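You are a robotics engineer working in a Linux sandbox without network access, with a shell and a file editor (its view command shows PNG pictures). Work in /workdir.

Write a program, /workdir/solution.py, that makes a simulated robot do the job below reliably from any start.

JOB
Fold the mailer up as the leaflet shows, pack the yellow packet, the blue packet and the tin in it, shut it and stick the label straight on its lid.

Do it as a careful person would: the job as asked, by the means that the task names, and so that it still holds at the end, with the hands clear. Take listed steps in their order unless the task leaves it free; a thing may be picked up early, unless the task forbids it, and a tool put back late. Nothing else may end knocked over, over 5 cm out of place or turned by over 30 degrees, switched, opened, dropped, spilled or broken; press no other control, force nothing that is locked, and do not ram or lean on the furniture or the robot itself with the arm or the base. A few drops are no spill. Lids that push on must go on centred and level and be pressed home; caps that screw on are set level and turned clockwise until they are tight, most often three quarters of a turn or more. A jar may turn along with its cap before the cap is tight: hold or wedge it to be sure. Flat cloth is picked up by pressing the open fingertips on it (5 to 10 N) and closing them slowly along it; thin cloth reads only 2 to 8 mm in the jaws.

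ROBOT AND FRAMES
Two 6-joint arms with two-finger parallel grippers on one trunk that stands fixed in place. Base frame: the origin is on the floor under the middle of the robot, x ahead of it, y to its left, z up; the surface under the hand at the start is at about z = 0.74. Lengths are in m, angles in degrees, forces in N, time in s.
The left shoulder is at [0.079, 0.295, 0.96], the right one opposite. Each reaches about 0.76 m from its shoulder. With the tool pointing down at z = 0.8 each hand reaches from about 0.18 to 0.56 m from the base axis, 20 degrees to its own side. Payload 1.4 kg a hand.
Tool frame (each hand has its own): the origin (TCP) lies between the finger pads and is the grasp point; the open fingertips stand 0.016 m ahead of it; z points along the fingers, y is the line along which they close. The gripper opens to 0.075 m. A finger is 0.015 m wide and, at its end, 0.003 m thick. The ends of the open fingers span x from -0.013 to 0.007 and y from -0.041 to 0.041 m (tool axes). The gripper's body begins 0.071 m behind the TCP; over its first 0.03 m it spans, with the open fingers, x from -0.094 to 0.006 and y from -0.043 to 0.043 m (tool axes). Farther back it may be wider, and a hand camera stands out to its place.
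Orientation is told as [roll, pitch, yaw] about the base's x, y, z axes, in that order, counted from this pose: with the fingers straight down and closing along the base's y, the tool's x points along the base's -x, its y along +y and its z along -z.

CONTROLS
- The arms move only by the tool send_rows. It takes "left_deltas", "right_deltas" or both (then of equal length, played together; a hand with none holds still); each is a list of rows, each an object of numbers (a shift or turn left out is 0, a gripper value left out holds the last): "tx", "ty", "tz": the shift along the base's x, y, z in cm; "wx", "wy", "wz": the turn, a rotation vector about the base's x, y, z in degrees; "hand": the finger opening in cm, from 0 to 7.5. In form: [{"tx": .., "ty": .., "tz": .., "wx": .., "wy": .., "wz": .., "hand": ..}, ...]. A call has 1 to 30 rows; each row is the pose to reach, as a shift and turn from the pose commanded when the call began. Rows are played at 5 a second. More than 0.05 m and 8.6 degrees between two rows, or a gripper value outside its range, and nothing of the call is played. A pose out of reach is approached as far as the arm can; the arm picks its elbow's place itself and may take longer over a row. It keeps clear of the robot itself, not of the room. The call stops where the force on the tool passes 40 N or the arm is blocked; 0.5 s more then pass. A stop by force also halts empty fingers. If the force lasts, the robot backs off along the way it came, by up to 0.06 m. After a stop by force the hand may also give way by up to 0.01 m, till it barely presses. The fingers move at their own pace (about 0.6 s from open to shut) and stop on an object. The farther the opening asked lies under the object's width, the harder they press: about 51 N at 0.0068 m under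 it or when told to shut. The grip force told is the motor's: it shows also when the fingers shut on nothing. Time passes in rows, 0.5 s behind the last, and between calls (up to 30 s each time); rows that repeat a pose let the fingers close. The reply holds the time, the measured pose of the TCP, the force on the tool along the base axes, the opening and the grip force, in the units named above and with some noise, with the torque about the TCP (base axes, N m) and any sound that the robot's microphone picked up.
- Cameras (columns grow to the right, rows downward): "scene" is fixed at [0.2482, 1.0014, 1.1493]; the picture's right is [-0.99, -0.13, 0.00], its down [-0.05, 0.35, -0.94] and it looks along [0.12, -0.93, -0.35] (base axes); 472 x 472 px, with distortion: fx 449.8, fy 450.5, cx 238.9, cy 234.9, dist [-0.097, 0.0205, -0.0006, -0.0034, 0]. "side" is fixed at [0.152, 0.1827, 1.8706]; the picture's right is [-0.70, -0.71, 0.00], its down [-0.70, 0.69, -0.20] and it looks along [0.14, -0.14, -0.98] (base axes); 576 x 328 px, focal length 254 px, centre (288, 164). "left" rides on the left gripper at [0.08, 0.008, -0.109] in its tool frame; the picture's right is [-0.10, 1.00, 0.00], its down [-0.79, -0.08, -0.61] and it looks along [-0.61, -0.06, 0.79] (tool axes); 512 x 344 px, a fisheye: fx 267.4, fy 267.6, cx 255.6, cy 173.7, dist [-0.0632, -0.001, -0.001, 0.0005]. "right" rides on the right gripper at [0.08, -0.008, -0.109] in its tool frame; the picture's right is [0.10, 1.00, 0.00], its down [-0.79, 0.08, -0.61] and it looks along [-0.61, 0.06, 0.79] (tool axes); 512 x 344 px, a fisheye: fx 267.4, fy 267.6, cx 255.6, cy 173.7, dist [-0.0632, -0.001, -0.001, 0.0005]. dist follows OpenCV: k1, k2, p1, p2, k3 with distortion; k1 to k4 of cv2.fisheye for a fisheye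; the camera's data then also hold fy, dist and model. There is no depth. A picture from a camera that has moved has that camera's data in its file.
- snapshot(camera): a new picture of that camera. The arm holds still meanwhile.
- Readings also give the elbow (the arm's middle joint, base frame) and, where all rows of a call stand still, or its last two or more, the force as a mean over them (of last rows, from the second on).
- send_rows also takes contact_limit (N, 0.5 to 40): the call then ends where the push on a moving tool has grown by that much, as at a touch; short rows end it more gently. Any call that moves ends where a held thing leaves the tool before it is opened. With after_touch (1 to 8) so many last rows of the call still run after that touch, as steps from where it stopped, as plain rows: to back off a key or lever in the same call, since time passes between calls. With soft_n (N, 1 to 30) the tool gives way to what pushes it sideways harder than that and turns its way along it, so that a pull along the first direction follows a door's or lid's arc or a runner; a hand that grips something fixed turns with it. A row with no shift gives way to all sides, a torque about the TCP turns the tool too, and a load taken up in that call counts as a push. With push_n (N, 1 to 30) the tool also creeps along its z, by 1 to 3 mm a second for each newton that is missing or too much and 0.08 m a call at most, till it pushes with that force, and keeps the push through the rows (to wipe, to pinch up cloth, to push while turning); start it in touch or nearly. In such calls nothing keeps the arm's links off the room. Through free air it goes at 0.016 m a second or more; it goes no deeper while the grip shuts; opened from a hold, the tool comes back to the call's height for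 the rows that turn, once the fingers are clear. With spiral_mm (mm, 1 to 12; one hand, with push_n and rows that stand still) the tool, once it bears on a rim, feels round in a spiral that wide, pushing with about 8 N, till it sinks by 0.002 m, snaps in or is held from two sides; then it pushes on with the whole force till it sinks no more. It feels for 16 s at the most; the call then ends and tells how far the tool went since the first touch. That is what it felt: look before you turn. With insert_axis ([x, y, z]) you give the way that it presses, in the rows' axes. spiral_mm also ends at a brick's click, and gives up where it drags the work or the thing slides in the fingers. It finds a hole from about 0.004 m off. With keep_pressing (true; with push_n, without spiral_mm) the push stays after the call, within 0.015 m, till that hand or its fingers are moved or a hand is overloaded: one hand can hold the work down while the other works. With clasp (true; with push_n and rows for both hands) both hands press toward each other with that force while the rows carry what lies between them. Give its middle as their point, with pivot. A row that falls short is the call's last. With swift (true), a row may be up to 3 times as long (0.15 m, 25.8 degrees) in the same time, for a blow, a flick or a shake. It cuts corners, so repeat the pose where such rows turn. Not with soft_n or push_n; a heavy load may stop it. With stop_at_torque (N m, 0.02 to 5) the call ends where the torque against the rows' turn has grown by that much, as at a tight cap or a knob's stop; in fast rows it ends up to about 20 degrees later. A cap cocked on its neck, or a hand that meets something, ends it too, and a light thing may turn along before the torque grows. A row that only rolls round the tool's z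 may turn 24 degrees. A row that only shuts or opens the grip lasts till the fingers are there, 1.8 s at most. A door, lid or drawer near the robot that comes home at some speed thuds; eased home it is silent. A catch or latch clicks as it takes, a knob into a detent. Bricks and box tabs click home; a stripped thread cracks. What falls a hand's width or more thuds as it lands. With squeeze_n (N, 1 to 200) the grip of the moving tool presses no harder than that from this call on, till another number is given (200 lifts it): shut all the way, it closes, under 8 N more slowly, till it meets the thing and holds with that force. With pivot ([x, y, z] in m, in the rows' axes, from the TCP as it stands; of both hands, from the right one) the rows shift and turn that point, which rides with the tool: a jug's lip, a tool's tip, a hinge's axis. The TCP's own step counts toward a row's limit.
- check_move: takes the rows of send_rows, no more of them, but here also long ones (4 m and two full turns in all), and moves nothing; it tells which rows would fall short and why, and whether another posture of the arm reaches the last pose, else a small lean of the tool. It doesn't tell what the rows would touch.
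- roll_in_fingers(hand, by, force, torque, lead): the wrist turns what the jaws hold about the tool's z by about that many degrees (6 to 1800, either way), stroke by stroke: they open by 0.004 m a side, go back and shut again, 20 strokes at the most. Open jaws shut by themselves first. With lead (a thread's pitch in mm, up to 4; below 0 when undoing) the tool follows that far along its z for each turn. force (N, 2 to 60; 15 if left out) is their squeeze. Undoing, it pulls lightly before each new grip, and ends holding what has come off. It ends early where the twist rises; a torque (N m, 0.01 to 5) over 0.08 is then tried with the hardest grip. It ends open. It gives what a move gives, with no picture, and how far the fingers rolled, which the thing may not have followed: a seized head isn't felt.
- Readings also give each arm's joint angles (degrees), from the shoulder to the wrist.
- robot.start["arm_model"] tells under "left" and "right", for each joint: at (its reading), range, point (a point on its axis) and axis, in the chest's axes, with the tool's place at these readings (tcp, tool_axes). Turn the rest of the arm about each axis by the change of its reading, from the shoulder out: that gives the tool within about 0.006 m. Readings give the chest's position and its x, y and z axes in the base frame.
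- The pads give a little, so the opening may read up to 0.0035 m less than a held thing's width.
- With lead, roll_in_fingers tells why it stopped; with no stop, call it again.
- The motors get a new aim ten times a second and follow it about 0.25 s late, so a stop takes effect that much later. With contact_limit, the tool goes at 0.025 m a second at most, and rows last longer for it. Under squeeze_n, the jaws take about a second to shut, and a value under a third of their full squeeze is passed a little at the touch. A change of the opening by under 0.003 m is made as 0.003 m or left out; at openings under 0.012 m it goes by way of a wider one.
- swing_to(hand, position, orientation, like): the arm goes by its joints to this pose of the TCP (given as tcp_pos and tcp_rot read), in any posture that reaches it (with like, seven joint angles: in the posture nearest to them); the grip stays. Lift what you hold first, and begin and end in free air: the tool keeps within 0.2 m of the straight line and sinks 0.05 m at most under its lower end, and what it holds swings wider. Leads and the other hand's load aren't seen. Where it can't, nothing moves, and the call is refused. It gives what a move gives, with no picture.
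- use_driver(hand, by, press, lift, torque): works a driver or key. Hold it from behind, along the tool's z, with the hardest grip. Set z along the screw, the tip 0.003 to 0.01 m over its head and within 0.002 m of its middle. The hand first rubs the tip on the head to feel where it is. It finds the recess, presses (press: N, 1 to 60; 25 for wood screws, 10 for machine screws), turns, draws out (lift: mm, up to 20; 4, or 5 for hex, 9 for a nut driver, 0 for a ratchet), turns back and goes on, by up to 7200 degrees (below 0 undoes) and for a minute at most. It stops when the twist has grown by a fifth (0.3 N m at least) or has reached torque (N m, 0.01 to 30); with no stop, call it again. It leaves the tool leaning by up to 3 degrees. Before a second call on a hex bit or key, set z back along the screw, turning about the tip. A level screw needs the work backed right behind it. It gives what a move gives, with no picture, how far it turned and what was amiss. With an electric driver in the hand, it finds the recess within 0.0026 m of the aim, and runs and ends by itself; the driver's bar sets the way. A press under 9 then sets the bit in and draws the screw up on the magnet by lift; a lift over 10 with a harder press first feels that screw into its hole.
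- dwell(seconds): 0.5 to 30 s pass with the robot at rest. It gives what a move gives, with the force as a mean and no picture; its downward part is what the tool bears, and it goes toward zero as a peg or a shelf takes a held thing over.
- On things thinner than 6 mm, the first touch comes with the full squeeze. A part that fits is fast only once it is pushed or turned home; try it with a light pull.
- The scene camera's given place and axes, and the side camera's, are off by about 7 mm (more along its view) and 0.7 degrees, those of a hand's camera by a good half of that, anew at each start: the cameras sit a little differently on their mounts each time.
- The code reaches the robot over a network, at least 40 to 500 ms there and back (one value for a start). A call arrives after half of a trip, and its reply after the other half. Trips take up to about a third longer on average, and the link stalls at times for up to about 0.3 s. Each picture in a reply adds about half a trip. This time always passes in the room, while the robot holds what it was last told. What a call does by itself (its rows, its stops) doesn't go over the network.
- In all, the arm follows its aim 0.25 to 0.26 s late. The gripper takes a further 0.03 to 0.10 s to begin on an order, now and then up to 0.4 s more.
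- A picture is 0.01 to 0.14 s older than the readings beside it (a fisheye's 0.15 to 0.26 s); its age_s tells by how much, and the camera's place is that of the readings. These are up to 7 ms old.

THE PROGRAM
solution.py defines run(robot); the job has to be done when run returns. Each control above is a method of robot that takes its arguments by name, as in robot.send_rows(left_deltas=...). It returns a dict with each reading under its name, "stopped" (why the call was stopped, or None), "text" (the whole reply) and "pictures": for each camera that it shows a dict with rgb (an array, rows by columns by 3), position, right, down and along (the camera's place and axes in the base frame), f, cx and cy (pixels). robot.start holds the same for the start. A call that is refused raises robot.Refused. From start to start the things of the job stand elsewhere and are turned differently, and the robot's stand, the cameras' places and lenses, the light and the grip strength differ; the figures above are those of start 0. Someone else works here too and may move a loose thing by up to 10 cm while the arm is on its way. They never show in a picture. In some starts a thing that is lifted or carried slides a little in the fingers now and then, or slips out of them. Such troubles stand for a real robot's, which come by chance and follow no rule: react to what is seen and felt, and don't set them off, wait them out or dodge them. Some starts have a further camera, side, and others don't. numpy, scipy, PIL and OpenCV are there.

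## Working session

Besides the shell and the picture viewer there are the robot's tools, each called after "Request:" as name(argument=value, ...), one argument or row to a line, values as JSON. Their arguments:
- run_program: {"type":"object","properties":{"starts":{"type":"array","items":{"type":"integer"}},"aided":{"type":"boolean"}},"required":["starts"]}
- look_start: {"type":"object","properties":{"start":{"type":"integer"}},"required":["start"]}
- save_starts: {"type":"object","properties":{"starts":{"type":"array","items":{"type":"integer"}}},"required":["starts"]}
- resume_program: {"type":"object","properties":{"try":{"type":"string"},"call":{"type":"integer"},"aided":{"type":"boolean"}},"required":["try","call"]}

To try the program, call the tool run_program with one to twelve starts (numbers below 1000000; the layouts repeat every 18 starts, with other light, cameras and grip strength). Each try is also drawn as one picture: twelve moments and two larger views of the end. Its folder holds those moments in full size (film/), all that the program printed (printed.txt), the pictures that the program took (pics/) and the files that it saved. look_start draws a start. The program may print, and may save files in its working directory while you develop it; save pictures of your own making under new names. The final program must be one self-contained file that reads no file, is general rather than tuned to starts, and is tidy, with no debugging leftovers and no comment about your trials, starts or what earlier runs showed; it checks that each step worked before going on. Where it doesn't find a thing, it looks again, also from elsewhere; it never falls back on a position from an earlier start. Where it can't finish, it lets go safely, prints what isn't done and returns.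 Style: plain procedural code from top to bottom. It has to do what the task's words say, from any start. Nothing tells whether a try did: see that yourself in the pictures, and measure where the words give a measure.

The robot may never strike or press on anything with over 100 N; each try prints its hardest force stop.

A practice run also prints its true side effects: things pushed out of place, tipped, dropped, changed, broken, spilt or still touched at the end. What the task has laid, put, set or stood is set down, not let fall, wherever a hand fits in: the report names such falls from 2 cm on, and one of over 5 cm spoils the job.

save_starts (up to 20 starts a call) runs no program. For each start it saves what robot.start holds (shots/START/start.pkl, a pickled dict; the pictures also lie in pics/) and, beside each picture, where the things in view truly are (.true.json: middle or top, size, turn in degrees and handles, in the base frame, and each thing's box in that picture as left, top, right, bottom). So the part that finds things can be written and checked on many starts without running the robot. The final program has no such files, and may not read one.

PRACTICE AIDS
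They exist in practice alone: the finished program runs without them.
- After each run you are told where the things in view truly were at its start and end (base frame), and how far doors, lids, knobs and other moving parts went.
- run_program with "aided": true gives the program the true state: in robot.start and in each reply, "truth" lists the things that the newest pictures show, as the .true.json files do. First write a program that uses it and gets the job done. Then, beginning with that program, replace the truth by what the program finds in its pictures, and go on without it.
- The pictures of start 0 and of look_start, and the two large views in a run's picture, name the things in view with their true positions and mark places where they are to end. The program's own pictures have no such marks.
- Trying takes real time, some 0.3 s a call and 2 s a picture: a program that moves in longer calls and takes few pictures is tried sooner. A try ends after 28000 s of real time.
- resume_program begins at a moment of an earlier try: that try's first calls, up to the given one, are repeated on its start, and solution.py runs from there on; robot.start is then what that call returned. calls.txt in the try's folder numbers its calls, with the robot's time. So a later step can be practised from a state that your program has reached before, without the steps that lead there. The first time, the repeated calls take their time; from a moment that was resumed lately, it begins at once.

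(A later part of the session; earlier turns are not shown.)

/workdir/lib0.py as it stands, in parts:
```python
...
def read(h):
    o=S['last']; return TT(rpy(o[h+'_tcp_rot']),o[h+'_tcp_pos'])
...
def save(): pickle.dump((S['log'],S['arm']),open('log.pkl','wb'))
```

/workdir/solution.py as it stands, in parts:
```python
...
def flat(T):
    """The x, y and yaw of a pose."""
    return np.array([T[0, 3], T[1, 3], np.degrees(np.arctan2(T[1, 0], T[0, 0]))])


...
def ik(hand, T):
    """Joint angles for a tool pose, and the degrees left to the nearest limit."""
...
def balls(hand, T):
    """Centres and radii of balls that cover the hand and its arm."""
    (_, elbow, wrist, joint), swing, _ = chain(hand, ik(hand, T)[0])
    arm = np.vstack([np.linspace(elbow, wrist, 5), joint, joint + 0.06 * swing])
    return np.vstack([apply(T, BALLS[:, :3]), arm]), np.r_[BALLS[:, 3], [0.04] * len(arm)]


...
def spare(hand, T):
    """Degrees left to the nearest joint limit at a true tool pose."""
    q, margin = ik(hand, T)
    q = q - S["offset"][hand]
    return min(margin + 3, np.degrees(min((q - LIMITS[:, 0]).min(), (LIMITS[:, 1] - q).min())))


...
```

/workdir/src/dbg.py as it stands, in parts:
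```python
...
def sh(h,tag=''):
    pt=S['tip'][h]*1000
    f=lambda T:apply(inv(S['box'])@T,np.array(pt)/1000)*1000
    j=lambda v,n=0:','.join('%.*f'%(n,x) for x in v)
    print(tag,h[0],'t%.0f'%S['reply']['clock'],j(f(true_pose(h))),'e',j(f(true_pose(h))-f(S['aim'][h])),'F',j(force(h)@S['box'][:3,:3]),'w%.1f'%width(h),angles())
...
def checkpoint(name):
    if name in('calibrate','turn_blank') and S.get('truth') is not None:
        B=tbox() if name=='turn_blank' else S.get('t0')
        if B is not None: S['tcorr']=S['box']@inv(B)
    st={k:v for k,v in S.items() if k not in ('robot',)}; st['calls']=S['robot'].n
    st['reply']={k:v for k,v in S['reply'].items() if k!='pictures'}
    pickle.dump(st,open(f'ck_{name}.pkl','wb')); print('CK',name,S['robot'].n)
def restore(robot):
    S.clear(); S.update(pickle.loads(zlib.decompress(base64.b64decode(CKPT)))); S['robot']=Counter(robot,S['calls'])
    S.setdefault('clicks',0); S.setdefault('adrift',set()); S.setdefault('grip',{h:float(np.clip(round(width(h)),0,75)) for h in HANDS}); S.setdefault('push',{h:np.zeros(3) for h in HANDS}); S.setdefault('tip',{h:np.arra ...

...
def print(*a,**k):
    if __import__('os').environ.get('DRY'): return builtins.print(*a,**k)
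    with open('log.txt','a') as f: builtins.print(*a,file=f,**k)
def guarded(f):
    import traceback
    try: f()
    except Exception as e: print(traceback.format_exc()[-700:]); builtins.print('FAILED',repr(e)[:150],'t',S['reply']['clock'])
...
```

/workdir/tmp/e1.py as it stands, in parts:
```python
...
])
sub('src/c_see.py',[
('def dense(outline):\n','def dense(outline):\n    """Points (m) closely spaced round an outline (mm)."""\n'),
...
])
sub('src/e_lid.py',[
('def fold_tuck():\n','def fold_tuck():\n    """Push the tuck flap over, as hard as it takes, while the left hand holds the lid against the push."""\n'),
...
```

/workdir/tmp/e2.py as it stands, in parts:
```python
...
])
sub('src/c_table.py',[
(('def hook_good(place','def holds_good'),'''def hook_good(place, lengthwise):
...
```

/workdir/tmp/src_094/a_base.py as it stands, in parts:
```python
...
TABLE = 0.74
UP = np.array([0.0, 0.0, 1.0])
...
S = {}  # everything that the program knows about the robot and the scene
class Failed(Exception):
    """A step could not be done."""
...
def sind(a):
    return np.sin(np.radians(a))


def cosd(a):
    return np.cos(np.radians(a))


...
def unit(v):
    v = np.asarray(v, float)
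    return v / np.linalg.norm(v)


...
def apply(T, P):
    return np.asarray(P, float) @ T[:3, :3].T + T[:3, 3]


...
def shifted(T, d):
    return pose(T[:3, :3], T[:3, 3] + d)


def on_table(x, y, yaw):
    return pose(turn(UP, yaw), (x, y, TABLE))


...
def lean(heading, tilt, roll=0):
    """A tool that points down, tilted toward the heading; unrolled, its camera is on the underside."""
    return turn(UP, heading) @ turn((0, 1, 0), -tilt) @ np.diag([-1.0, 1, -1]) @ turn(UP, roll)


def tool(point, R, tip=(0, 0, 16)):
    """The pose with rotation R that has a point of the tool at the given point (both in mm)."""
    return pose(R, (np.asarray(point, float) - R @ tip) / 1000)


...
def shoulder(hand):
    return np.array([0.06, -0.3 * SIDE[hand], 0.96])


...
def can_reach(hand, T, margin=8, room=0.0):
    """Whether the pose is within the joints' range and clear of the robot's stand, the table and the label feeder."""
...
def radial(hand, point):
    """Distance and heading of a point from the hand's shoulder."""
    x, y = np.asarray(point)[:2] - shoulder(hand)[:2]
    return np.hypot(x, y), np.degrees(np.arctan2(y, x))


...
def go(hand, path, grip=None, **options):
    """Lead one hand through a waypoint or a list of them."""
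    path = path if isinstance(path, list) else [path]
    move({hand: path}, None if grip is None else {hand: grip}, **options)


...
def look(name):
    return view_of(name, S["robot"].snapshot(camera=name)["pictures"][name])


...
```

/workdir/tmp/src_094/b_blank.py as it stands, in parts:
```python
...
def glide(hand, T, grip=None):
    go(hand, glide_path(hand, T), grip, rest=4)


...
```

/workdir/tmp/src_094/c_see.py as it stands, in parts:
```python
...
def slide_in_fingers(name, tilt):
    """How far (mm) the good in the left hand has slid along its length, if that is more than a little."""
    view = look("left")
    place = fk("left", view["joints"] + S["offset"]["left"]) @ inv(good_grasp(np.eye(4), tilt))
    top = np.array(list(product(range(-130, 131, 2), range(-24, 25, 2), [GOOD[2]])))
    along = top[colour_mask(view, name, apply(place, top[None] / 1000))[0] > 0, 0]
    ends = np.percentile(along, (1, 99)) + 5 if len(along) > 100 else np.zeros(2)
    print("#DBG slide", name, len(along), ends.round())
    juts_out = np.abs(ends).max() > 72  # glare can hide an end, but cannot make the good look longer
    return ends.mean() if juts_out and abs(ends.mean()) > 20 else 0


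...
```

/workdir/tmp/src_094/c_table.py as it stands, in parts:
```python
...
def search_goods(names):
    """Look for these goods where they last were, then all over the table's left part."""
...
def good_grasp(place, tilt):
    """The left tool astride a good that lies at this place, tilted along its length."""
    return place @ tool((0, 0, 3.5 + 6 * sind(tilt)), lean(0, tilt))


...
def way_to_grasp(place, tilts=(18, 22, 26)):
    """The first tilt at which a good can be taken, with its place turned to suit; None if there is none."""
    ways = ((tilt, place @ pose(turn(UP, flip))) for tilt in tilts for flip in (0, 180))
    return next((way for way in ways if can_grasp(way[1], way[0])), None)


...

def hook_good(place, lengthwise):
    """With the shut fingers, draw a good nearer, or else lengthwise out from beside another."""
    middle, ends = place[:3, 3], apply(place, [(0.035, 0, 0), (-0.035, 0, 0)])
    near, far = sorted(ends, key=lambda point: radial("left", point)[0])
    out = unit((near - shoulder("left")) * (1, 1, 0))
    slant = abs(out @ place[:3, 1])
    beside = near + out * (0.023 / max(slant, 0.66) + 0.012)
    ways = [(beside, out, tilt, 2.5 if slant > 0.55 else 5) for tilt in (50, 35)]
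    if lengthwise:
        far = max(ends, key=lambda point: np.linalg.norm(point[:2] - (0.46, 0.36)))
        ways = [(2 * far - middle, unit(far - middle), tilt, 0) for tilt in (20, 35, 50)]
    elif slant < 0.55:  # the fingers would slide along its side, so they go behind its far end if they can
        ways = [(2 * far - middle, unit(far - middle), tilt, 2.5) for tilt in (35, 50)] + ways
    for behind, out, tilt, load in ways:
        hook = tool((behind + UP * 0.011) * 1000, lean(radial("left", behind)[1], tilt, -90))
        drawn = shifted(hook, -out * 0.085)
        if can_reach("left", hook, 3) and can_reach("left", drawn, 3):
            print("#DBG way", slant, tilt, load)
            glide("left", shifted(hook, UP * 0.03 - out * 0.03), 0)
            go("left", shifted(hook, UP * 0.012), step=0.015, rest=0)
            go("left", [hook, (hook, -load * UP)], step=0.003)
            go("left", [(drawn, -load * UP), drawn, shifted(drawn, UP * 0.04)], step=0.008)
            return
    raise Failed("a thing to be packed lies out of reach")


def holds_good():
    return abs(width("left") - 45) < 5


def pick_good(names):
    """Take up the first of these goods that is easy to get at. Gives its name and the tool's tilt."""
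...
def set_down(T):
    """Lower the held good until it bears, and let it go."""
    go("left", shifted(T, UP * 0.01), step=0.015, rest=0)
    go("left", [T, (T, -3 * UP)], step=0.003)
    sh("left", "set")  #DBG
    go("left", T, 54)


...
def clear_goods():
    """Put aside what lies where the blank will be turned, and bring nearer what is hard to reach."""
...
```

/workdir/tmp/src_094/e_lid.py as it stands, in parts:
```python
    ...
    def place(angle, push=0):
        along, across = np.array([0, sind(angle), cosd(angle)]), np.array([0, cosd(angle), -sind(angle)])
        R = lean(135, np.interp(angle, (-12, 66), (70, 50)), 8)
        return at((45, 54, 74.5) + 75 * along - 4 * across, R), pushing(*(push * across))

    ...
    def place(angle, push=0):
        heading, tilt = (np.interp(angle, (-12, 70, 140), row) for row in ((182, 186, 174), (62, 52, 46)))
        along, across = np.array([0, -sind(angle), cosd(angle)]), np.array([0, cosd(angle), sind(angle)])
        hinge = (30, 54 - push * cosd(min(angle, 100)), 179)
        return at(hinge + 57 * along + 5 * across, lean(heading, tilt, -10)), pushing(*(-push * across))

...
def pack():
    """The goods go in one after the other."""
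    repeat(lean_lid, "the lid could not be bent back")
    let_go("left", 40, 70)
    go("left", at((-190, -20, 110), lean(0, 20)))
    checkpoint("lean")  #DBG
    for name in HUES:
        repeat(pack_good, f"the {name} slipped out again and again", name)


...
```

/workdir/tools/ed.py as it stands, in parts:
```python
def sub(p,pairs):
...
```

```bash
cd /workdir; grep -n "def roll_in\|def seat\|def fold_side\|def raise_flap\|def settle" src/d_fold.py; sed -n '/^def raise_flap/,$p' src/d_fold.py; grep -B9 -A28 "DBG stop" runs/094_start292/log.txt | tail -26 | cut -c1-130
```

```text
298:def seat_tabs(hand):
351:def raise_flap(hand):
415:def fold_side(hand):
441:def fold_sides():
def raise_flap(hand):
    """Stand the side flap up. Its edge passes close by the lid's wing, so the lid is drawn back if the two meet."""
    hinge, out, R = (SIDE[hand] * 90.7, -24, 1.4), (SIDE[hand], 0), astride(hand, 50)
    go(hand, arc(hinge, out, 126, [35, 50, 65], R, push=1) + arc(hinge, out, 124, [80], astride(hand, 45, 10), push=1),
       step=0.02)
    sh(hand, "rising")  #DBG
    if gap(S["aim"][hand], true_pose(hand))[0] > 0.014:
        go(hand, arc(hinge, out, 126, [65, 50, 35], R), step=0.02)
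        locate()
        shift_lid(OTHER[hand], 6)
        return False
    go(hand, arc(hinge, out, 124, [94], astride(hand, 45, 10), push=1), step=0.02)
    sh(hand, "raised")  #DBG
    return True


# Angle turned, the tool's tilt to the middle and to the back, its opening, and the fingertip's radius and Y.
ROLL = ((12, 42, 12, 75, 55, -24), (35, 32, 15, 75, 57, -24), (60, 22, 18, 75, 57, -24), (90, 8, 22, 75, 56, -22),
        (115, 2, 28, 68, 54, -13), (140, 0, 35, 48, 52, 0), (160, 0, 40, 30, 50, 12))


def roll_wall(hand):
    """Roll the upright side flap's end over the ears with the inner finger."""
    sg = SIDE[hand]
    for angle, tilt, back, opening, radius, y in ROLL:
        point = (sg * (86 - radius * sind(angle) - 3 * (angle > 100)), y, 77 + radius * cosd(angle))
        T, angle = at(point, astride(hand, tilt, back), (0, sg * opening / 2, 16)), min(angle, 90)
        go(hand, (T, pushing(-2 * sg * cosd(angle), 0, -2 * sind(angle)), opening), step=0.012, twist=5, rest=0)
    sh(hand, "rolled")  #DBG
    S["angles"].update({f"{hand} {name}": 90 for name in ("outer", "top", "inner", "front ear", "back ear")})
    locate()


def bring(hand, places):
    """Lead the mailer by its front wall through these places, turning it clockwise; the hand keeps its hold."""
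    hold_front(hand)
    carry(hand, [on_table(*place) for place in places[:-1] if place[2] < flat(S["box"])[2]] + [on_table(*places[-1])])
    sh(hand, "carried")  #DBG
    if holds_card(hand):
        go(hand, (S["aim"][hand], -6 * UP))
        return True
    let_go(hand, 45, 70)
    find_mailer("front", "back")
    return False


def face_robot():
    """Reach over the lid, take the mailer by its front wall and turn that wall toward the robot."""
    let_up("right", 80)
    travel("right", parked("right"))
    go("left", [at((10, 165, 300), lean(-45, 55, -35)), at((-30, -50, 320), lean(-45, 55, -40)),
                at((-50, -60, 150), lean(0, 28))])
    find_mailer("front", "back")
    x, y = S["work"]
    places = [(max(x, 0.39), y - 0.02, -22), (max(x, 0.405), y, -52), (0.41, 0.16, -82)]
    repeat(bring, "the mailer could not be turned round", "left", places)
    stand_by("right")


def stand_by(hand):
    """Beside the mailer, with the camera on it."""
    go(hand, at((-170, -20, 210), lean(10, 25, -40)) if hand == "left" else at((150, -30, 190), lean(170, 45)))


def fold_side(hand):
    """Ears in, outer wall up, inner wall over and home. The other hand begins at the front wall and ends clear."""
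    holder = OTHER[hand]
    locate("front", "back")
    repeat(fold_ear, f"the {hand} front ear could not be folded", hand, -1)
    let_go(holder, 45, 70)
    stand_by(holder)
    find_mailer("front", "back")
    hold_lid(holder)
    repeat(fold_ear, f"the {hand} back ear could not be folded", hand, 1)
    locate()
    checkpoint(hand[0] + "ears")  #DBG
    repeat(lift_flap, f"the {hand} side flap could not be lifted", hand)
    keep_lid(holder)
    stand_back_wall(holder)
    repeat(raise_flap, f"the {hand} side flap could not be raised", hand)
    roll_wall(hand)
    checkpoint(hand[0] + "rolled")  #DBG
    seat_tabs(hand)
    let_go(holder, 45, 70)
    stand_by(holder)


PACKING = (0.41, 0.085, -84)


def fold_sides():
    """Both side walls; the left hand ends holding its own."""
    fold_side("right")
    let_go("right", 30, 85)
    stand_by("right")
    find_mailer("lid")
    checkpoint("rside")  #DBG
    repeat(bring, "the mailer could not be moved over", "right", [(0.42, 0.116, -88)])
    fold_side("left")
    locate("lid")
    hold_side("left")
    carry("left", [on_table(*PACKING)])
    locate("lid")
press 18 t648 w19.9 89.3 77.4 93.6 X72.8 z3.2 F1,-3,20 e-2,-5,-2 |439 166 -80 t0
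press 23 t650 w19.9 89.3 77.1 93.7 X72.6 z3.3 F1,-2,22 e-3,-5,-3 |439 166 -80 t0
off t653 w24.1 89.1 75.8 91.5 X68.2 z4.5 F-0,-0,0 e-1,1,4 |439 166 -80 t0
pinched t657 w9.0 90.3 73.4 106.8 X84.7 z2.5 F2,-1,4 e-0,1,1 |439 167 -80 t0
LOC 24 t657 share 0.78 doubt 1.1 moved -0,3,0 err -3.7,3.5,-0.4 t0 
eased t662 w9.8 90.3 74.7 105.5 X84.7 z2.4 F3,-4,4 e1,0,7 |441 167 -79 t0
!! heard: click, click
press 10 t664 w10.1 90.3 80.0 100.2 X84.6 z1.8 F3,-4,10 e-0,-1,-0 |441 168 -80 t0
press 18 t666 w10.1 90.3 80.6 99.6 X84.5 z1.7 F3,-2,17 e-1,-2,-2 |441 168 -80 t0
press 18 t669 w20.2 89.7 82.9 97.4 X84.6 z1.5 F1,-1,16 e-4,-1,-3 |441 167 -79 t0
press 23 t671 w20.2 89.9 93.1 87.2 X84.6 z0.3 F1,-3,21 e-5,-1,-5 |441 167 -79 t0
off t674 w24.1 89.6 92.9 86.6 X83.6 z0.4 F-1,0,0 e-2,3,1 |441 168 -80 t0
LOC 25 t690 share 0.77 doubt 1.1 moved 4,-1,1 err 0.2,0.4,-0.5 t0 lid 1(1)/1
CK rside 332
grasp r t698 23,-56,39 e 0,-0,-2 F 0,1,0 w2.2 riw=87 rwt=93 |441 167 742 -80 t0
carried r t700 20,-55,39 e -2,1,-0 F -2,2,1 w2.2 riw=87 rwt=93 |427 124 743 -88 t1
LOC 26 t702 share 0.88 doubt 1.0 moved -5,-2,-0 err 0.2,-0.6,-0.3 t0 front 88(1)/89 back 88(1)/88
ear l t712 -102,-26,31 e -0,-3,1 F -2,-2,1 w0.0 lfe=65 riw=87 rwt=93 |428 121 742 -89 t0
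ear l t715 -68,-25,33 e 1,-1,-0 F -1,-0,0 w0.0 lfe=132 riw=87 rwt=93 |428 121 742 -89 t0
ear l t716 -59,-32,34 e 0,-0,-0 F -0,0,1 w0.0 lfe=150 riw=87 rwt=93 |428 121 742 -88 t0
ear l t720 -56,-41,33 e 1,-5,-1 F -1,1,-1 w0.0 lfe=166 riw=87 rwt=93 |427 121 742 -88 t0
#DBG ahead 5.0
ears l t723 -172,-25,45 e -0,-3,-0 F 0,-1,1 w0.0 riw=87 rwt=93 lfe=94 |427 120 742 -88 t0
LOC 27 t729 share 0.83 doubt 1.0 moved 1,0,0 err 0.1,0.5,-0.3 t0 front 89(1)/nan back 87(1)/nan
lid r t740 61,59,156 e -1,-1,-2 F -0,1,0 w2.2 lfe=94 rwt=93 |427 120 742 -88 t0
LOC 28 t742 share 0.84 doubt 1.0 moved 1,0,0 err 0.7,-0.1,0.0 t0 back 89(0)/nan lid 1(1)/2
```

```bash
cd /workdir; python3 - <<'E'
import sys; sys.path.insert(0,'tools')
from ed import sub
sub('src/c_table.py',[(('def hook_good(','def holds_good'),'''def hook_good(place, lengthwise):
    """With the shut fingers, draw a good nearer, or else lengthwise out from beside another."""
    middle, ends = place[:3, 3], apply(place, [(0.035, 0, 0), (-0.035, 0, 0)])
    near, far = sorted(ends, key=lambda point: radial("left", point)[0])
    out = unit((near - shoulder("left")) * (1, 1, 0))
    side = max(place[:3, 1], -place[:3, 1], key=lambda normal: normal @ out)
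    slant = side @ out
    if lengthwise:
        far = max(ends, key=lambda point: np.linalg.norm(point[:2] - (0.46, 0.36)))
    if lengthwise or slant < 0.55:  # the fingers would slide along its side, so they go behind its far end
        ways = [(2 * far - middle, unit(far - middle), tilt) for tilt in (20, 35, 50, 60)[not lengthwise:]]
    else:
        ways = [(near + out * (0.023 / max(slant, 0.66) + 0.012), out, tilt) for tilt in (50, 35, 60)]
    for room, tilt in product((0.041, 0.034, 0.029), (50, 60)):  # at arm's length it is walked in by its near corner
        ways.append((1.4 * near - 0.4 * middle + side * room, unit(side + 0.7 * out), tilt))
    for behind, out, tilt in ways:
        hook = tool((behind + UP * 0.011) * 1000, lean(radial("left", behind)[1], tilt, -90))
        drawn, load = shifted(hook, -out * 0.085), 0 if lengthwise else 2.5
        if can_reach("left", hook, -5 if tilt == 60 else 3) and can_reach("left", drawn, 3):
            print("#DBG way", slant, tilt, radial("left", behind), radial("left", middle))
            glide("left", shifted(hook, UP * 0.03 - out * 0.03), 0)
            go("left", shifted(hook, UP * 0.012), step=0.015, rest=0)
            go("left", [hook, (hook, -load * UP)], step=0.003)
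            sh("left", "hook")  #DBG
            go("left", [(drawn, -load * UP), drawn, shifted(drawn, UP * 0.04)], step=0.008)
            return
    raise Failed("a thing to be packed lies out of reach")


''')])
sub('src/c_see.py',[("np.abs(ends).max() > 72","np.abs(ends).max() > 76")])
sub('src/e_lid.py',[('''slipped out again and again", name)''','''slipped again and again", name, times=4)''')])
E
sed -n '/^def glide_path/,/^def calibrate/p' src/b_blank.py; cat tools/build.py; sed -n 66,78p runs/094_start299/calls.txt
```

```text
def glide_path(hand, T):
    """Through free air, by the joints, never lower than the lower end, and over the feeder."""
    floor = min(S["aim"][hand][2, 3], T[2, 3])
    path = [shifted(P, UP * max(0, floor - P[2, 3])) for P in joint_path(hand, S["aim"][hand], T)]
    if min(room_to_feeder(*balls(hand, P)) for P in path) > 0.03:
        return path
    print("#DBG over the feeder", hand)
    return [shifted(P, UP * max(0, TABLE + 0.125 - P[2, 3])) for P in [S["aim"][hand]] + path] + [T]


def glide(hand, T, grip=None):
    go(hand, glide_path(hand, T), grip, rest=4)


def overlook(hand, point, far):
    """A picture of a point from as nearly above as the hand's camera gets."""
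    for tilt in range(-12, 60, 4):
        R = lean(radial(hand, point)[1], tilt)
        T = pose(R, point - R @ (nominal_mount(hand)[:3, 3] + far * unit((-0.33, 0, 1))))
        if can_reach(hand, T, 12):
            glide(hand, T, OPEN)
            break
    return look(hand)


def spot_blank():
    """Look for the flat blank from either side; if it does not show, also from over the table with each hand."""
    move({h: joint_path(h, S["aim"][h], parked(h)) for h in HANDS}, {h: OPEN for h in HANDS})
    views = [look("scene"), look("left"), look("right")]
    S["box"], share = search_blank(views)
    for hand, ahead in product(HANDS, (0.38, 0.52)):
        if share < 0.5:
            views.append(overlook(hand, np.array([ahead, 0, TABLE]), 0.32))
            glide(hand, parked(hand))
            S["box"], share = search_blank(views)
    if share < 0.3:
        raise Failed("the blank was not found")


def calibrate():
#!/usr/bin/env python3
"""build.py [ckpt.pkl] : src/[a-z]_*.py + dbg + exp.py -> solution.py"""
import sys,glob,base64,zlib,pickle
s=''.join(open(f).read() for f in sorted(glob.glob('/workdir/src/?_*.py')))+open('/workdir/src/dbg.py').read()
if len(sys.argv)>1:
    b=open(sys.argv[1],'rb').read(); s+=f'\nCKPT={base64.b64encode(zlib.compress(b))!r}\n'; print('resume at call',pickle.loads(b)['calls'])
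s+='\n'+open('/workdir/exp.py').read()
open('/workdir/solution.py','w').write(s); compile(s,'solution.py','exec')
66 160.9 s send_rows
67 161.0 s snapshot
68 164.5 s send_rows
69 164.6 s snapshot
70 169.7 s send_rows
71 170.9 s send_rows
72 172.9 s send_rows
73 177.3 s send_rows
74 182.4 s send_rows
75 182.4 s snapshot
76 184.8 s send_rows
77 184.8 s snapshot
78 186.2 s send_rows
```

```bash
cd /workdir; cat > exp.py <<'E'
def shove(name,R,th,head=12):
    _,tilt=pick_good([name])
    d=np.array([cosd(head),sind(head),0]); 
    P=on_table(*(shoulder('left')+d*.53)[:2],head)
    g=good_grasp(P,tilt); glide('left',shifted(g,UP*.035)); set_down(g); go('left',shifted(g,UP*.05))
    h=lambda r,z:tool((shoulder('left')*(1,1,0)+d*r+UP*(TABLE+z))*1000,lean(head,45))
    go('left',h(.44,.06),20); go('left',h(.44,.008),step=.01); go('left',[h(R-.063,.008),h(R-.08,.008),h(R-.1,.06)],step=.012)
    S['goods'][name]=on_table(*(shoulder('left')+d*R)[:2],head); search_goods([name])
def body():
    clear_goods(); checkpoint('cleared')
    for name,R in (('blue packet',.70),('tin',.735)):
        print('#DBG shove',name,R); shove(name,R,0)
        clear_goods()
def run(robot): restore(robot); guarded(body)
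E
python3 tools/build.py runs/094_start299/ck_set_out.pkl
```

```text
resume at call 52
```

Request:
resume_program(
  try="094_start299",
  call=52,
  aided=true,
)

```text
start 299: the program ran to its end; ended at 185 s after 25 calls; force stops 0; side effects: none; picture: runs/095_start299/film.png
truly, at the start (base frame, m): mailer middle [0.533, -0.013, 0.741], turned 61.0 degrees; packet middle [0.494, 0.351, 0.748], turned 68.0 degrees; mailer inside top [0.53, -0.011, 0.743], turned 61.0 degrees; packet middle [0.715, 0.333, 0.748], turned 73.0 degrees; tin middle [0.676, 0.488, 0.748], turned 86.0 degrees; label middle [0.467, -0.322, 0.815], turned -115.0 degrees; mailer left lid wing middle [0.325, -0.019, 0.741], turned to 0.0 degrees (shut 90.0, open 0.0); mailer right lid wing middle [0.429, 0.167, 0.741], turned to 0.0 degrees (shut 90.0, open 0.0); mailer tuck flap middle [0.302, 0.116, 0.741], turned to -0.0 degrees (shut 90.0, open 0.0); mailer left back ear middle [0.401, -0.067, 0.741], turned to 0.0 degrees (shut 90.0, open 0.0); mailer lid middle [0.377, 0.075, 0.741], turned to -0.0 degrees (shut 90.0, open 0.0); mailer right back ear middle [0.51, 0.128, 0.741], turned to 0.0 degrees (shut 90.0, open 0.0); mailer back wall middle [0.454, 0.031, 0.741], turned to -0.0 degrees (shut 90.0, open 0.0); mailer left wall top middle [0.452, -0.159, 0.741], turned to 0.0 degrees (shut 90.0, open 0.0); mailer left outer wall middle [0.471, -0.124, 0.741], turned to -0.0 degrees (shut 90.0, open 0.0); mailer left inner wall middle [0.433, -0.193, 0.741], turned to 0.0 degrees (shut 90.0, open 0.0)
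truly, at the end (base frame, m): mailer middle [0.533, -0.013, 0.741], turned 61.0 degrees; packet middle [0.386, 0.532, 0.748], turned 75.0 degrees; mailer inside top [0.53, -0.011, 0.743], turned 61.0 degrees; packet middle [0.715, 0.333, 0.748], turned 73.0 degrees; tin middle [0.746, 0.557, 0.748], turned 89.0 degrees; label middle [0.467, -0.322, 0.815], turned -115.0 degrees; label feeder middle [0.502, -0.338, 0.777], turned -115.0 degrees; mailer left inner wall middle [0.433, -0.193, 0.741], turned to 0.0 degrees (shut 90.0, open 0.0); mailer right inner wall middle [0.634, 0.168, 0.741], turned to 0.0 degrees (shut 90.0, open 0.0); mailer left wall top middle [0.452, -0.159, 0.741], turned to 0.0 degrees (shut 90.0, open 0.0); mailer right wall top middle [0.615, 0.134, 0.741], turned to 0.0 degrees (shut 90.0, open 0.0); mailer right lid wing middle [0.429, 0.167, 0.741], turned to 0.0 degrees (shut 90.0, open 0.0); mailer right back ear middle [0.51, 0.128, 0.741], turned to 0.0 degrees (shut 90.0, open 0.0); mailer left outer wall middle [0.471, -0.124, 0.741], turned to -0.0 degrees (shut 90.0, open 0.0); mailer right outer wall middle [0.595, 0.099, 0.741], turned to -0.0 degrees (shut 90.0, open 0.0); mailer left back ear middle [0.401, -0.067, 0.741], turned to 0.0 degrees (shut 90.0, open 0.0)
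truly, parts that move: mailer left lid wing turns from 90 (shut) to 0 (open) degrees: 0 at the start, 0 to 0 on the way, 0 at the end; mailer right lid wing turns from 90 (shut) to 0 (open) degrees: 0 at the start, 0 to 0 on the way, 0 at the end; mailer tuck flap turns from 90 (shut) to 0 (open) degrees: -0 at the start, -0 to -0 on the way, -0 at the end; mailer left back ear turns from 90 (shut) to 0 (open) degrees: 0 at the start, 0 to 0 on the way, 0 at the end; mailer lid turns from 90 (shut) to 0 (open) degrees: -0 at the start, -0 to -0 on the way, -0 at the end; mailer right back ear turns from 90 (shut) to 0 (open) degrees: 0 at the start, 0 to 0 on the way, 0 at the end; mailer back wall turns from 90 (shut) to 0 (open) degrees: -0 at the start, -0 to -0 on the way, -0 at the end; mailer left wall top turns from 90 (shut) to 0 (open) degrees: 0 at the start, 0 to 0 on the way, 0 at the end
FAILED Failed('a thing to be packed lies out of reach') t 184.6
```

```bash
cd /workdir; grep -v "^  " runs/095_start299/log.txt | tail -9 | cut -c1-170; python3 - <<'E'
import pickle,numpy as np
G={}; exec(open('/workdir/solution.py').read(),G); globals().update({k:v for k,v in G.items() if k!='print'})
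S.update(pickle.load(open('/workdir/runs/094_start299/ck_set_out.pkl','rb'))); print(np.degrees(S['offset']['left']).round(1), flat(S['tcorr']))
for tilt in (50,55,60,62,65):
  for roll in (-90,-105,-115):
    for r in np.arange(.78,.68,-.001):
        T=tool((shoulder('left')*(1,1,0)+np.array([cosd(20)*r,sind(20)*r,TABLE+.011]))*1000,lean(20,tilt,roll))
        if spare('left',T)>=-5: break
    c,rad=balls('left',T); print(tilt,roll,round(r,3),can_reach('left',T,-5),np.degrees(ik('left',T)[0]).round(),((c[:,2]-TABLE-rad)[2:].min()*1000).round())
E
```

```text
hook l t173 503,83,2 e -5,3,-9 F -3,3,5 w0.0  |533 -13 741 61 t0
see blue packet [ 0.718  0.343 73.202] err 6,5,-0.1
see tin [ 0.75   0.568 88.025] err 7,1,-1.2
#DBG hook tin 32
see blue packet [ 0.718  0.346 72.897] err 9,5,-0.4
see tin [ 0.751  0.574 88.452] err 13,-0,-0.8

<run_path>.Failed: a thing to be packed lies out of reach

[-0.8  0.2 -0.3 -0.5 -0.3  0.8] [ 0.0074 -0.0001  0.2737]
50 -90 0.727 True [-24.  90.  24.  16.  87.  87.] 24.0
50 -105 0.733 True [-24.  90.  25.  15.  87. 102.] 10.0
50 -115 0.738 False [-24.  92.  23.  15.  87. 112.] 2.0
55 -90 0.739 True [-24.  92.  23.  10.  87.  88.] 17.0
55 -105 0.744 False [-24.  93.  24.   8.  87. 103.] 3.0
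55 -115 0.747 False [-24.  93.  25.   7.  87. 113.] -5.0
60 -90 0.748 True [-24.  94.  24.   2.  86.  88.] 11.0
60 -105 0.752 False [-24.  95.  24.   1.  86. 103.] -4.0
60 -115 0.755 False [-24.  96.  24.   0.  87. 113.] -13.0
62 -90 0.751 True [-24.  95.  24.  -1.  86.  88.] 8.0
62 -105 0.755 False [-24.  96.  23.  -2.  86. 103.] -7.0
62 -115 0.757 False [-24.  97.  24.  -3.  87. 113.] -16.0
65 -90 0.755 False [-24.  97.  24.  -5.  86.  88.] 4.0
65 -105 0.757 False [-24.  97.  25.  -7.  86. 103.] -11.0
65 -115 0.759 False [-24.  98.  25.  -8.  86. 113.] -21.0
```

```bash
cd /workdir
cat > exp.py <<'E'
def tin():
    look('left'); t=[x for x in S['truth'] if x['name']=='tin']; return (t[0]['centre'],t[0]['yaw']) if t else None
def body():
    try: clear_goods()
    except Failed: pass
    checkpoint('far')
    for tilt,roll,load,w in ((60,-90,3,0),(58,-90,9,0),(55,-60,6,0),(50,-45,6,0),(55,-70,6,10)):
        search_goods(['tin']); P=S['goods']['tin']
        near=min(apply(P,[(.03,0,.016),(-.03,0,.016)]),key=lambda p:radial('left',p)[0]); out=unit((near-shoulder('left'))*(1,1,0))
        for k in range(10):
            h=tool((near-out*.003*k)*1000,lean(radial('left',near)[1],tilt,roll))
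            if spare('left',h)>-5: break
        glide('left',shifted(h,UP*.03-out*.03),w); go('left',shifted(h,UP*.008),step=.015); go('left',[h,(h,-load*UP)],step=.003); sh('left','on'); a=tin()
        d=shifted(h,-out*.025); go('left',(d,-load*UP),step=.004); sh('left','drawn'); go('left',[d,shifted(d,UP*.04)],step=.008)
        print('RES',tilt,roll,load,k,a,tin())
def run(robot): restore(robot); guarded(body)
E
python3 tools/build.py runs/094_start299/ck_set_out.pkl
```

```text
resume at call 52
```

Request:
resume_program(
  try="094_start299",
  call=52,
  aided=true,
)

```text
start 299: the program ran to its end; ended at 223 s after 45 calls; force stops 0; side effects: none; picture: runs/096_start299/film.png
truly, at the start (base frame, m): mailer middle [0.533, -0.013, 0.741], turned 61.0 degrees; packet middle [0.494, 0.351, 0.748], turned 68.0 degrees; mailer inside top [0.53, -0.011, 0.743], turned 61.0 degrees; packet middle [0.715, 0.333, 0.748], turned 73.0 degrees; tin middle [0.676, 0.488, 0.748], turned 86.0 degrees; label middle [0.467, -0.322, 0.815], turned -115.0 degrees; mailer left lid wing middle [0.325, -0.019, 0.741], turned to 0.0 degrees (shut 90.0, open 0.0); mailer right lid wing middle [0.429, 0.167, 0.741], turned to 0.0 degrees (shut 90.0, open 0.0); mailer tuck flap middle [0.302, 0.116, 0.741], turned to -0.0 degrees (shut 90.0, open 0.0); mailer left back ear middle [0.401, -0.067, 0.741], turned to 0.0 degrees (shut 90.0, open 0.0); mailer lid middle [0.377, 0.075, 0.741], turned to -0.0 degrees (shut 90.0, open 0.0); mailer right back ear middle [0.51, 0.128, 0.741], turned to 0.0 degrees (shut 90.0, open 0.0); mailer back wall middle [0.454, 0.031, 0.741], turned to -0.0 degrees (shut 90.0, open 0.0); mailer left wall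 top middle [0.452, -0.159, 0.741], turned to 0.0 degrees (shut 90.0, open 0.0); mailer left outer wall middle [0.471, -0.124, 0.741], turned to -0.0 degrees (shut 90.0, open 0.0); mailer left inner wall middle [0.433, -0.193, 0.741], turned to 0.0 degrees (shut 90.0, open 0.0)
truly, at the end (base frame, m): mailer middle [0.533, -0.013, 0.741], turned 61.0 degrees; packet middle [0.388, 0.531, 0.748], turned 75.0 degrees; mailer inside top [0.53, -0.011, 0.743], turned 61.0 degrees; packet middle [0.715, 0.333, 0.748], turned 73.0 degrees; tin middle [0.73, 0.55, 0.748], turned 87.0 degrees; label middle [0.467, -0.322, 0.815], turned -115.0 degrees; label feeder middle [0.502, -0.338, 0.777], turned -115.0 degrees; mailer left inner wall middle [0.433, -0.193, 0.741], turned to 0.0 degrees (shut 90.0, open 0.0); mailer right inner wall middle [0.634, 0.168, 0.741], turned to 0.0 degrees (shut 90.0, open 0.0); mailer left wall top middle [0.452, -0.159, 0.741], turned to 0.0 degrees (shut 90.0, open 0.0); mailer right wall top middle [0.615, 0.134, 0.741], turned to 0.0 degrees (shut 90.0, open 0.0); mailer left outer wall middle [0.471, -0.124, 0.741], turned to -0.0 degrees (shut 90.0, open 0.0); mailer left back ear middle [0.401, -0.067, 0.741], turned to 0.0 degrees (shut 90.0, open 0.0); mailer right outer wall middle [0.595, 0.099, 0.741], turned to -0.0 degrees (shut 90.0, open 0.0); mailer left front ear middle [0.557, -0.153, 0.741], turned to -0.0 degrees (shut 90.0, open 0.0)
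truly, parts that move: mailer left lid wing turns from 90 (shut) to 0 (open) degrees: 0 at the start, 0 to 0 on the way, 0 at the end; mailer right lid wing turns from 90 (shut) to 0 (open) degrees: 0 at the start, 0 to 0 on the way, 0 at the end; mailer tuck flap turns from 90 (shut) to 0 (open) degrees: -0 at the start, -0 to -0 on the way, -0 at the end; mailer left back ear turns from 90 (shut) to 0 (open) degrees: 0 at the start, 0 to 0 on the way, 0 at the end; mailer lid turns from 90 (shut) to 0 (open) degrees: -0 at the start, -0 to -0 on the way, -0 at the end; mailer right back ear turns from 90 (shut) to 0 (open) degrees: 0 at the start, 0 to 0 on the way, 0 at the end; mailer back wall turns from 90 (shut) to 0 (open) degrees: -0 at the start, -0 to -0 on the way, -0 at the end; mailer left wall top turns from 90 (shut) to 0 (open) degrees: 0 at the start, 0 to 0 on the way, 0 at the end
FAILED Failed('an arm cannot go on: stopped in row 7 (left hand): the arm was blocked (hand on something outside); the commanded pose is now the measured one t 223.1
```

```bash
cd /workdir; grep -E "^(RES|on |drawn|CK|#DBG stop)" runs/096_start299/log.txt | cut -c1-130
```

```text
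CK far 77
on l t195 587,80,18 e 1,-1,2 F -1,2,4 w0.0  |533 -13 741 61 t0
drawn l t198 570,98,18 e 2,-0,2 F 2,-2,2 w0.0  |533 -13 741 61 t0
RES 60 -90 3 0 ([0.746, 0.557, 0.748], 89.0) ([0.729, 0.55, 0.748], 87.0)
#DBG stop [] stopped in row 9 (left hand): the arm was blocked (hand on something outside); the commanded pose is now the measured
#DBG stop [] stopped in row 7 (left hand): the arm was blocked (hand on something outside); the commanded pose is now the measured
#DBG stop [] stopped in row 7 (left hand): the arm was blocked (hand on something outside); the commanded pose is now the measured
```

```bash
cd /workdir; grep -E "hook|way|see tin" runs/084_start201/log.txt | head -24 | cut -c1-70 | tr '\n' '|'
cat > exp.py <<'E'
def tr(P):
    look('left'); t=[x for x in S['truth'] if x['name'] in('tin','packet')]; t=min(t,key=lambda x:np.hypot(*(P[:2,3]-x['centre'][:2]))); return np.r_[np.array(t['centre'][:2])*1000,t['yaw']]
def body():
    for name,tilt,load in (('tin',60,1.5),('tin',60,3),('tin',60,4.5),('tin',50,3),('blue packet',60,1.5),('blue packet',60,3),('blue packet',60,4.5),('blue packet',50,3),('tin',40,3),('tin',50,5)):
        search_goods([name]); P=S['goods'][name]; a=tr(P)
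        near=min(apply(P,[(.02,0,.016),(-.02,0,.016)]),key=lambda p:radial('left',p)[0]); out=unit((near-shoulder('left'))*(1,1,0))
        h=tool(near*1000,lean(radial('left',near)[1],tilt,-90))
        if spare('left',h)<-5: print('RES no',name,tilt); continue
        glide('left',shifted(h,UP*.03-out*.03),0); go('left',shifted(h,UP*.008),step=.015); go('left',[h,(h,-load*UP)],step=.003)
        d=shifted(h,-out*.025); go('left',(d,-load*UP),step=.005); sh('left','drawn'); go('left',[d,shifted(d,UP*.04)],step=.008)
        search_goods([name]); print('RES',name,tilt,load,tr(P)-a)
def run(robot): restore(robot); guarded(body)
E
python3 tools/build.py runs/096_start299/ck_far.pkl
```

```text
see tin [  0.67    0.253 149.826] err -13,1,-0.4|see tin [  0.662   0.263 150.751] err -25,6,0.5|see tin [  0.681   0.253 149.036] err -4,6,-1.2|#DBG hook blue packet 32|see tin [  0.686   0.255 150.573] err 0,11,0.3|see tin [  0.675   0.254 149.982] err -8,4,-0.3|see tin [  0.669   0.263 149.744] err -18,9,-0.5|#DBG hook tin 32|see tin [  0.672   0.235 162.474] err 2,7,0.2|#DBG hook tin 32|see tin [  0.671   0.234 162.646] err 5,6,0.4|#DBG hook tin 32|see tin [  0.669   0.234 162.408] err 4,6,0.1|#DBG hook tin 32|see tin [  0.667   0.235 162.255] err 5,6,-0.0|#DBG hook tin 32|see tin [  0.662   0.235 161.565] err 4,6,-0.7|see tin [  0.662   0.236 162.255] err 4,7,-0.0|see tin [ 0.548  0.545 74.932] err 12,3,-0.3|see tin [ 0.533  0.543 74.932] err 0,19,0.1|see tin [ 0.539  0.544 74.055] err 3,14,-0.8|see tin [ 0.546  0.548 74.578] err 8,8,-0.3|#DBG way (-1, 0) 20.0 [  0.4509  -0.0729 -72.461 ]|hooked t1047 w74.9 near -0,-30.0,6.9 far 43,25 lab [-0.  4. 11.] -78.0|resume at call 77
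```

Request:
resume_program(
  try="096_start299",
  call=77,
  aided=true,
)

```text
start 299: the program ran to its end; ended at 390 s after 110 calls; force stops 0; side effects: none; picture: runs/097_start299/film.png
truly, at the start (base frame, m): mailer middle [0.533, -0.013, 0.741], turned 61.0 degrees; packet middle [0.494, 0.351, 0.748], turned 68.0 degrees; mailer inside top [0.53, -0.011, 0.743], turned 61.0 degrees; packet middle [0.715, 0.333, 0.748], turned 73.0 degrees; tin middle [0.676, 0.488, 0.748], turned 86.0 degrees; label middle [0.467, -0.322, 0.815], turned -115.0 degrees; mailer left lid wing middle [0.325, -0.019, 0.741], turned to 0.0 degrees (shut 90.0, open 0.0); mailer right lid wing middle [0.429, 0.167, 0.741], turned to 0.0 degrees (shut 90.0, open 0.0); mailer tuck flap middle [0.302, 0.116, 0.741], turned to -0.0 degrees (shut 90.0, open 0.0); mailer left back ear middle [0.401, -0.067, 0.741], turned to 0.0 degrees (shut 90.0, open 0.0); mailer lid middle [0.377, 0.075, 0.741], turned to -0.0 degrees (shut 90.0, open 0.0); mailer right back ear middle [0.51, 0.128, 0.741], turned to 0.0 degrees (shut 90.0, open 0.0); mailer back wall middle [0.454, 0.031, 0.741], turned to -0.0 degrees (shut 90.0, open 0.0); mailer left wall top middle [0.452, -0.159, 0.741], turned to 0.0 degrees (shut 90.0, open 0.0); mailer left outer wall middle [0.471, -0.124, 0.741], turned to -0.0 degrees (shut 90.0, open 0.0); mailer left inner wall middle [0.433, -0.193, 0.741], turned to 0.0 degrees (shut 90.0, open 0.0)
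truly, at the end (base frame, m): mailer middle [0.533, -0.013, 0.741], turned 61.0 degrees; packet middle [0.388, 0.531, 0.748], turned 75.0 degrees; mailer inside top [0.53, -0.011, 0.743], turned 61.0 degrees; packet middle [0.646, 0.328, 0.748], turned 69.0 degrees; tin middle [0.647, 0.515, 0.748], turned 87.0 degrees; label middle [0.467, -0.322, 0.815], turned -115.0 degrees; label feeder middle [0.502, -0.338, 0.777], turned -115.0 degrees; mailer right inner wall middle [0.634, 0.168, 0.741], turned to 0.0 degrees (shut 90.0, open 0.0); mailer left inner wall middle [0.433, -0.193, 0.741], turned to 0.0 degrees (shut 90.0, open 0.0); mailer right lid wing middle [0.429, 0.167, 0.741], turned to 0.0 degrees (shut 90.0, open 0.0); mailer right wall top middle [0.615, 0.134, 0.741], turned to 0.0 degrees (shut 90.0, open 0.0); mailer right back ear middle [0.51, 0.128, 0.741], turned to 0.0 degrees (shut 90.0, open 0.0); mailer left wall top middle [0.452, -0.159, 0.741], turned to 0.0 degrees (shut 90.0, open 0.0); mailer right outer wall middle [0.595, 0.099, 0.741], turned to -0.0 degrees (shut 90.0, open 0.0); mailer left outer wall middle [0.471, -0.124, 0.741], turned to -0.0 degrees (shut 90.0, open 0.0); mailer left back ear middle [0.401, -0.067, 0.741], turned to 0.0 degrees (shut 90.0, open 0.0)
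truly, parts that move: mailer left lid wing turns from 90 (shut) to 0 (open) degrees: 0 at the start, 0 to 0 on the way, 0 at the end; mailer right lid wing turns from 90 (shut) to 0 (open) degrees: 0 at the start, 0 to 0 on the way, 0 at the end; mailer tuck flap turns from 90 (shut) to 0 (open) degrees: -0 at the start, -0 to -0 on the way, -0 at the end; mailer left back ear turns from 90 (shut) to 0 (open) degrees: 0 at the start, 0 to 0 on the way, 0 at the end; mailer lid turns from 90 (shut) to 0 (open) degrees: -0 at the start, -0 to -0 on the way, -0 at the end; mailer right back ear turns from 90 (shut) to 0 (open) degrees: 0 at the start, 0 to 0 on the way, 0 at the end; mailer back wall turns from 90 (shut) to 0 (open) degrees: -0 at the start, -0 to -0 on the way, -0 at the end; mailer left wall top turns from 90 (shut) to 0 (open) degrees: 0 at the start, 0 to 0 on the way, 0 at the end
```

```bash
cd /workdir; grep -E "^(RES|drawn|CK|#DBG stop)" runs/097_start299/log.txt | cut -c1-62
```

```text
drawn l t197 580,101,19 e 2,-1,3 F 2,-2,-0 w0.0  |533 -13 741 
RES tin 60 1.5 [-14.  -6.  -1.]
drawn l t217 564,110,18 e 2,-0,2 F 2,-2,2 w0.0  |533 -13 741 6
RES tin 60 3 [-22.  -9.   0.]
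drawn l t238 545,125,17 e 2,-0,1 F 2,-2,2 w0.0  |533 -13 741 6
RES tin 60 4.5 [-20.  -9.   0.]
drawn l t258 528,138,18 e 3,-1,2 F 3,-2,2 w0.0  |533 -13 741 6
RES tin 50 3 [-21.  -9.  -1.]
drawn l t280 367,27,18 e 1,-1,2 F 1,-2,0 w0.0  |533 -13 741 61
RES blue packet 60 1.5 [-19.  -1.  -3.]
drawn l t300 356,44,17 e 2,-1,1 F 1,-2,1 w0.0  |533 -13 741 61
RES blue packet 60 3 [-24.  -3.   0.]
drawn l t320 341,66,16 e 1,0,-0 F 1,-2,2 w0.0  |533 -13 741 61
RES blue packet 60 4.5 [-24.  -1.  -1.]
drawn l t341 328,85,16 e 1,-1,-0 F 1,-1,2 w0.0  |533 -13 741 6
RES blue packet 50 3 [-2.  0.  0.]
drawn l t362 510,154,17 e 3,-1,1 F 2,-2,2 w0.0  |533 -13 741 6
RES tin 40 3 [-22.  -9.   0.]
drawn l t382 488,169,16 e 2,0,-0 F 1,-1,4 w0.0  |533 -13 741 6
RES tin 50 5 [0. 0. 0.]
```

```bash
cd /workdir
python3 - <<'E'
import sys; sys.path.insert(0,'tools')
from ed import sub
sub('src/c_table.py',[(('def hook_good(','def holds_good'),'''def hook_good(place, lengthwise):
    """With the shut fingers, draw a good nearer, or else lengthwise out from beside another."""
    middle, ends = place[:3, 3], apply(place, [(0.035, 0, 0), (-0.035, 0, 0)])
    near, far = sorted(ends, key=lambda point: radial("left", point)[0])
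    out = unit((near - shoulder("left")) * (1, 1, 0))
    slant = abs(out @ place[:3, 1])
    if lengthwise:
        far = max(ends, key=lambda point: np.linalg.norm(point[:2] - (0.46, 0.36)))
        ways = [(2 * far - middle, unit(far - middle), tilt, 0) for tilt in (20, 35, 50)]
    elif slant < 0.55:  # the fingers would slide along its side, so they go behind its far end
        ways = [(2 * far - middle, unit(far - middle), tilt, 2.5) for tilt in (35, 50)]
    else:
        ways = [(near + out * (0.023 / max(slant, 0.66) + 0.012), out, tilt, 2.5) for tilt in (50, 35)]
    ways += [(near + UP * 0.005 - out * less, out, 60, 3) for less in (0, 0.012)]  # at arm's length they drag its top
    for point, out, tilt, load in ways:
        hook = tool((point + UP * 0.011) * 1000, lean(radial("left", point)[1], tilt, -90))
        drawn = shifted(hook, -out * 0.085)
        if can_reach("left", hook, 0 if tilt == 60 else 3) and can_reach("left", drawn, 3):
            print("#DBG way", slant, tilt, radial("left", middle))
            glide("left", shifted(hook, UP * 0.03 - out * 0.03), 0)
            go("left", shifted(hook, UP * 0.012), step=0.015, rest=0)
            go("left", [hook, (hook, -load * UP)], step=0.003)
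            go("left", [(drawn, -load * UP), drawn, shifted(drawn, UP * 0.04)], step=0.008)
            return
    raise Failed("a thing to be packed lies out of reach")


''')])
E
cp tmp/exp_full.py exp.py; python3 tools/build.py; cat > tmp/h1.py <<'E'
import pickle,numpy as np,builtins
G={}; exec(open('/workdir/solution.py').read(),G); globals().update({k:v for k,v in G.items() if k!='print'})
S.update(pickle.load(open('/workdir/runs/094_start299/ck_set_out.pkl','rb')))
out=[]
G['print']=lambda *a:out.append(a); G['glide']=G['go']=lambda *a,**k:None
for head in (-15,10,35):
  print('heading',head)
  for R in (.2,.25,.3,.56,.6,.64,.68,.7,.72,.74,.76,.78):
    row=''
    for th in range(0,180,15):
        P=on_table(*(shoulder('left')[:2]+R*np.array([cosd(head),sind(head)])),head+th)
        if way_to_grasp(P,(18,22,26,10,30,2,-8)): row+=' gr'; continue
        try: hook_good(P,False); row+=' %d'%out[-1][2]
        except Failed: row+=' --'
    print('%.2f'%R,row)
E
python3 tmp/h1.py
```

```text
heading -15
0.20  -- -- -- gr gr gr gr gr gr gr gr gr
0.25  gr gr gr gr gr gr gr gr gr gr gr gr
0.30  gr gr gr gr gr gr gr gr gr gr gr gr
0.56  gr gr gr gr gr 50 50 50 gr gr gr gr
0.60  gr gr 35 50 50 50 50 50 50 50 35 gr
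0.64  50 50 50 50 50 50 50 50 50 50 50 50
0.68  60 60 60 50 50 50 50 50 50 50 60 60
0.70  60 60 60 50 50 60 60 60 50 50 60 60
0.72  60 60 60 60 60 60 60 60 60 60 60 60
0.74  60 60 60 60 60 60 60 60 60 60 60 60
0.76  60 60 60 60 60 60 -- 60 60 60 60 60
0.78  60 60 60 60 -- -- -- -- -- 60 60 60
heading 10
0.20  -- gr gr gr gr gr gr gr gr gr -- --
0.25  gr gr gr gr gr gr gr gr gr gr gr gr
0.30  gr gr gr gr gr gr gr gr gr gr gr gr
0.56  gr gr gr gr gr 50 50 50 gr gr gr gr
0.60  gr gr 35 50 50 50 50 50 50 50 35 gr
0.64  50 50 50 50 50 50 50 50 50 50 50 50
0.68  60 60 60 50 50 50 50 50 50 50 60 60
0.70  60 60 60 50 50 60 60 60 50 50 60 60
0.72  60 60 60 60 60 60 60 60 60 60 60 60
0.74  60 60 60 60 60 60 60 60 60 60 60 60
0.76  60 60 60 60 60 60 -- 60 60 60 60 60
0.78  60 60 60 60 -- -- -- -- -- 60 60 60
heading 35
0.20  -- -- -- gr gr gr gr -- -- -- -- --
0.25  gr gr gr gr gr gr gr gr gr gr gr gr
0.30  gr gr gr gr gr gr gr gr gr gr gr gr
0.56  gr gr gr gr gr 50 50 50 gr gr gr gr
0.60  gr gr 35 50 50 50 50 50 50 50 35 gr
0.64  50 50 50 50 50 50 50 50 50 50 50 50
0.68  60 60 60 50 50 50 50 50 50 50 60 60
0.70  60 60 60 50 50 60 60 60 50 50 60 60
0.72  60 60 60 60 60 60 60 60 60 60 60 60
0.74  60 60 60 60 60 60 60 60 60 60 60 60
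0.76  60 60 60 60 60 60 -- 60 60 60 60 60
0.78  60 60 60 60 -- -- -- -- -- 60 60 60
```

```bash
cd /workdir; for s in 286 285 297; do ls runs/094_start$s/pics/*_right.png | tail -13 | head -7 | tr '\n' ' '; echo; done; python3 - <<'E'
import glob
from PIL import Image
rows=[]
for s in (286,285,297):
    f=sorted(glob.glob(f'/workdir/runs/094_start{s}/pics/*_right.png'))[-11:]
    rows.append([f[0],f[2],f[3],f[4]])
W,H=400,250
o=Image.new('RGB',(W*4,H*3))
for j,r in enumerate(rows):
    for i,f in enumerate(r): o.paste(Image.open(f).crop((56,20,456,270)),(i*W,j*H))
o.save('/workdir/tmp/v.png')
E
```

```text
runs/094_start286/pics/613_right.png runs/094_start286/pics/616_right.png runs/094_start286/pics/619_right.png runs/094_start286/pics/620_right.png runs/094_start286/pics/622_right.png runs/094_start286/pics/626_right.png runs/094_start286/pics/630_right.png 
runs/094_start285/pics/715_right.png runs/094_start285/pics/718_right.png runs/094_start285/pics/721_right.png runs/094_start285/pics/722_right.png runs/094_start285/pics/724_right.png runs/094_start285/pics/728_right.png runs/094_start285/pics/732_right.png 
runs/094_start297/pics/677_right.png runs/094_start297/pics/680_right.png runs/094_start297/pics/683_right.png runs/094_start297/pics/684_right.png runs/094_start297/pics/686_right.png runs/094_start297/pics/690_right.png runs/094_start297/pics/694_right.png 
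```

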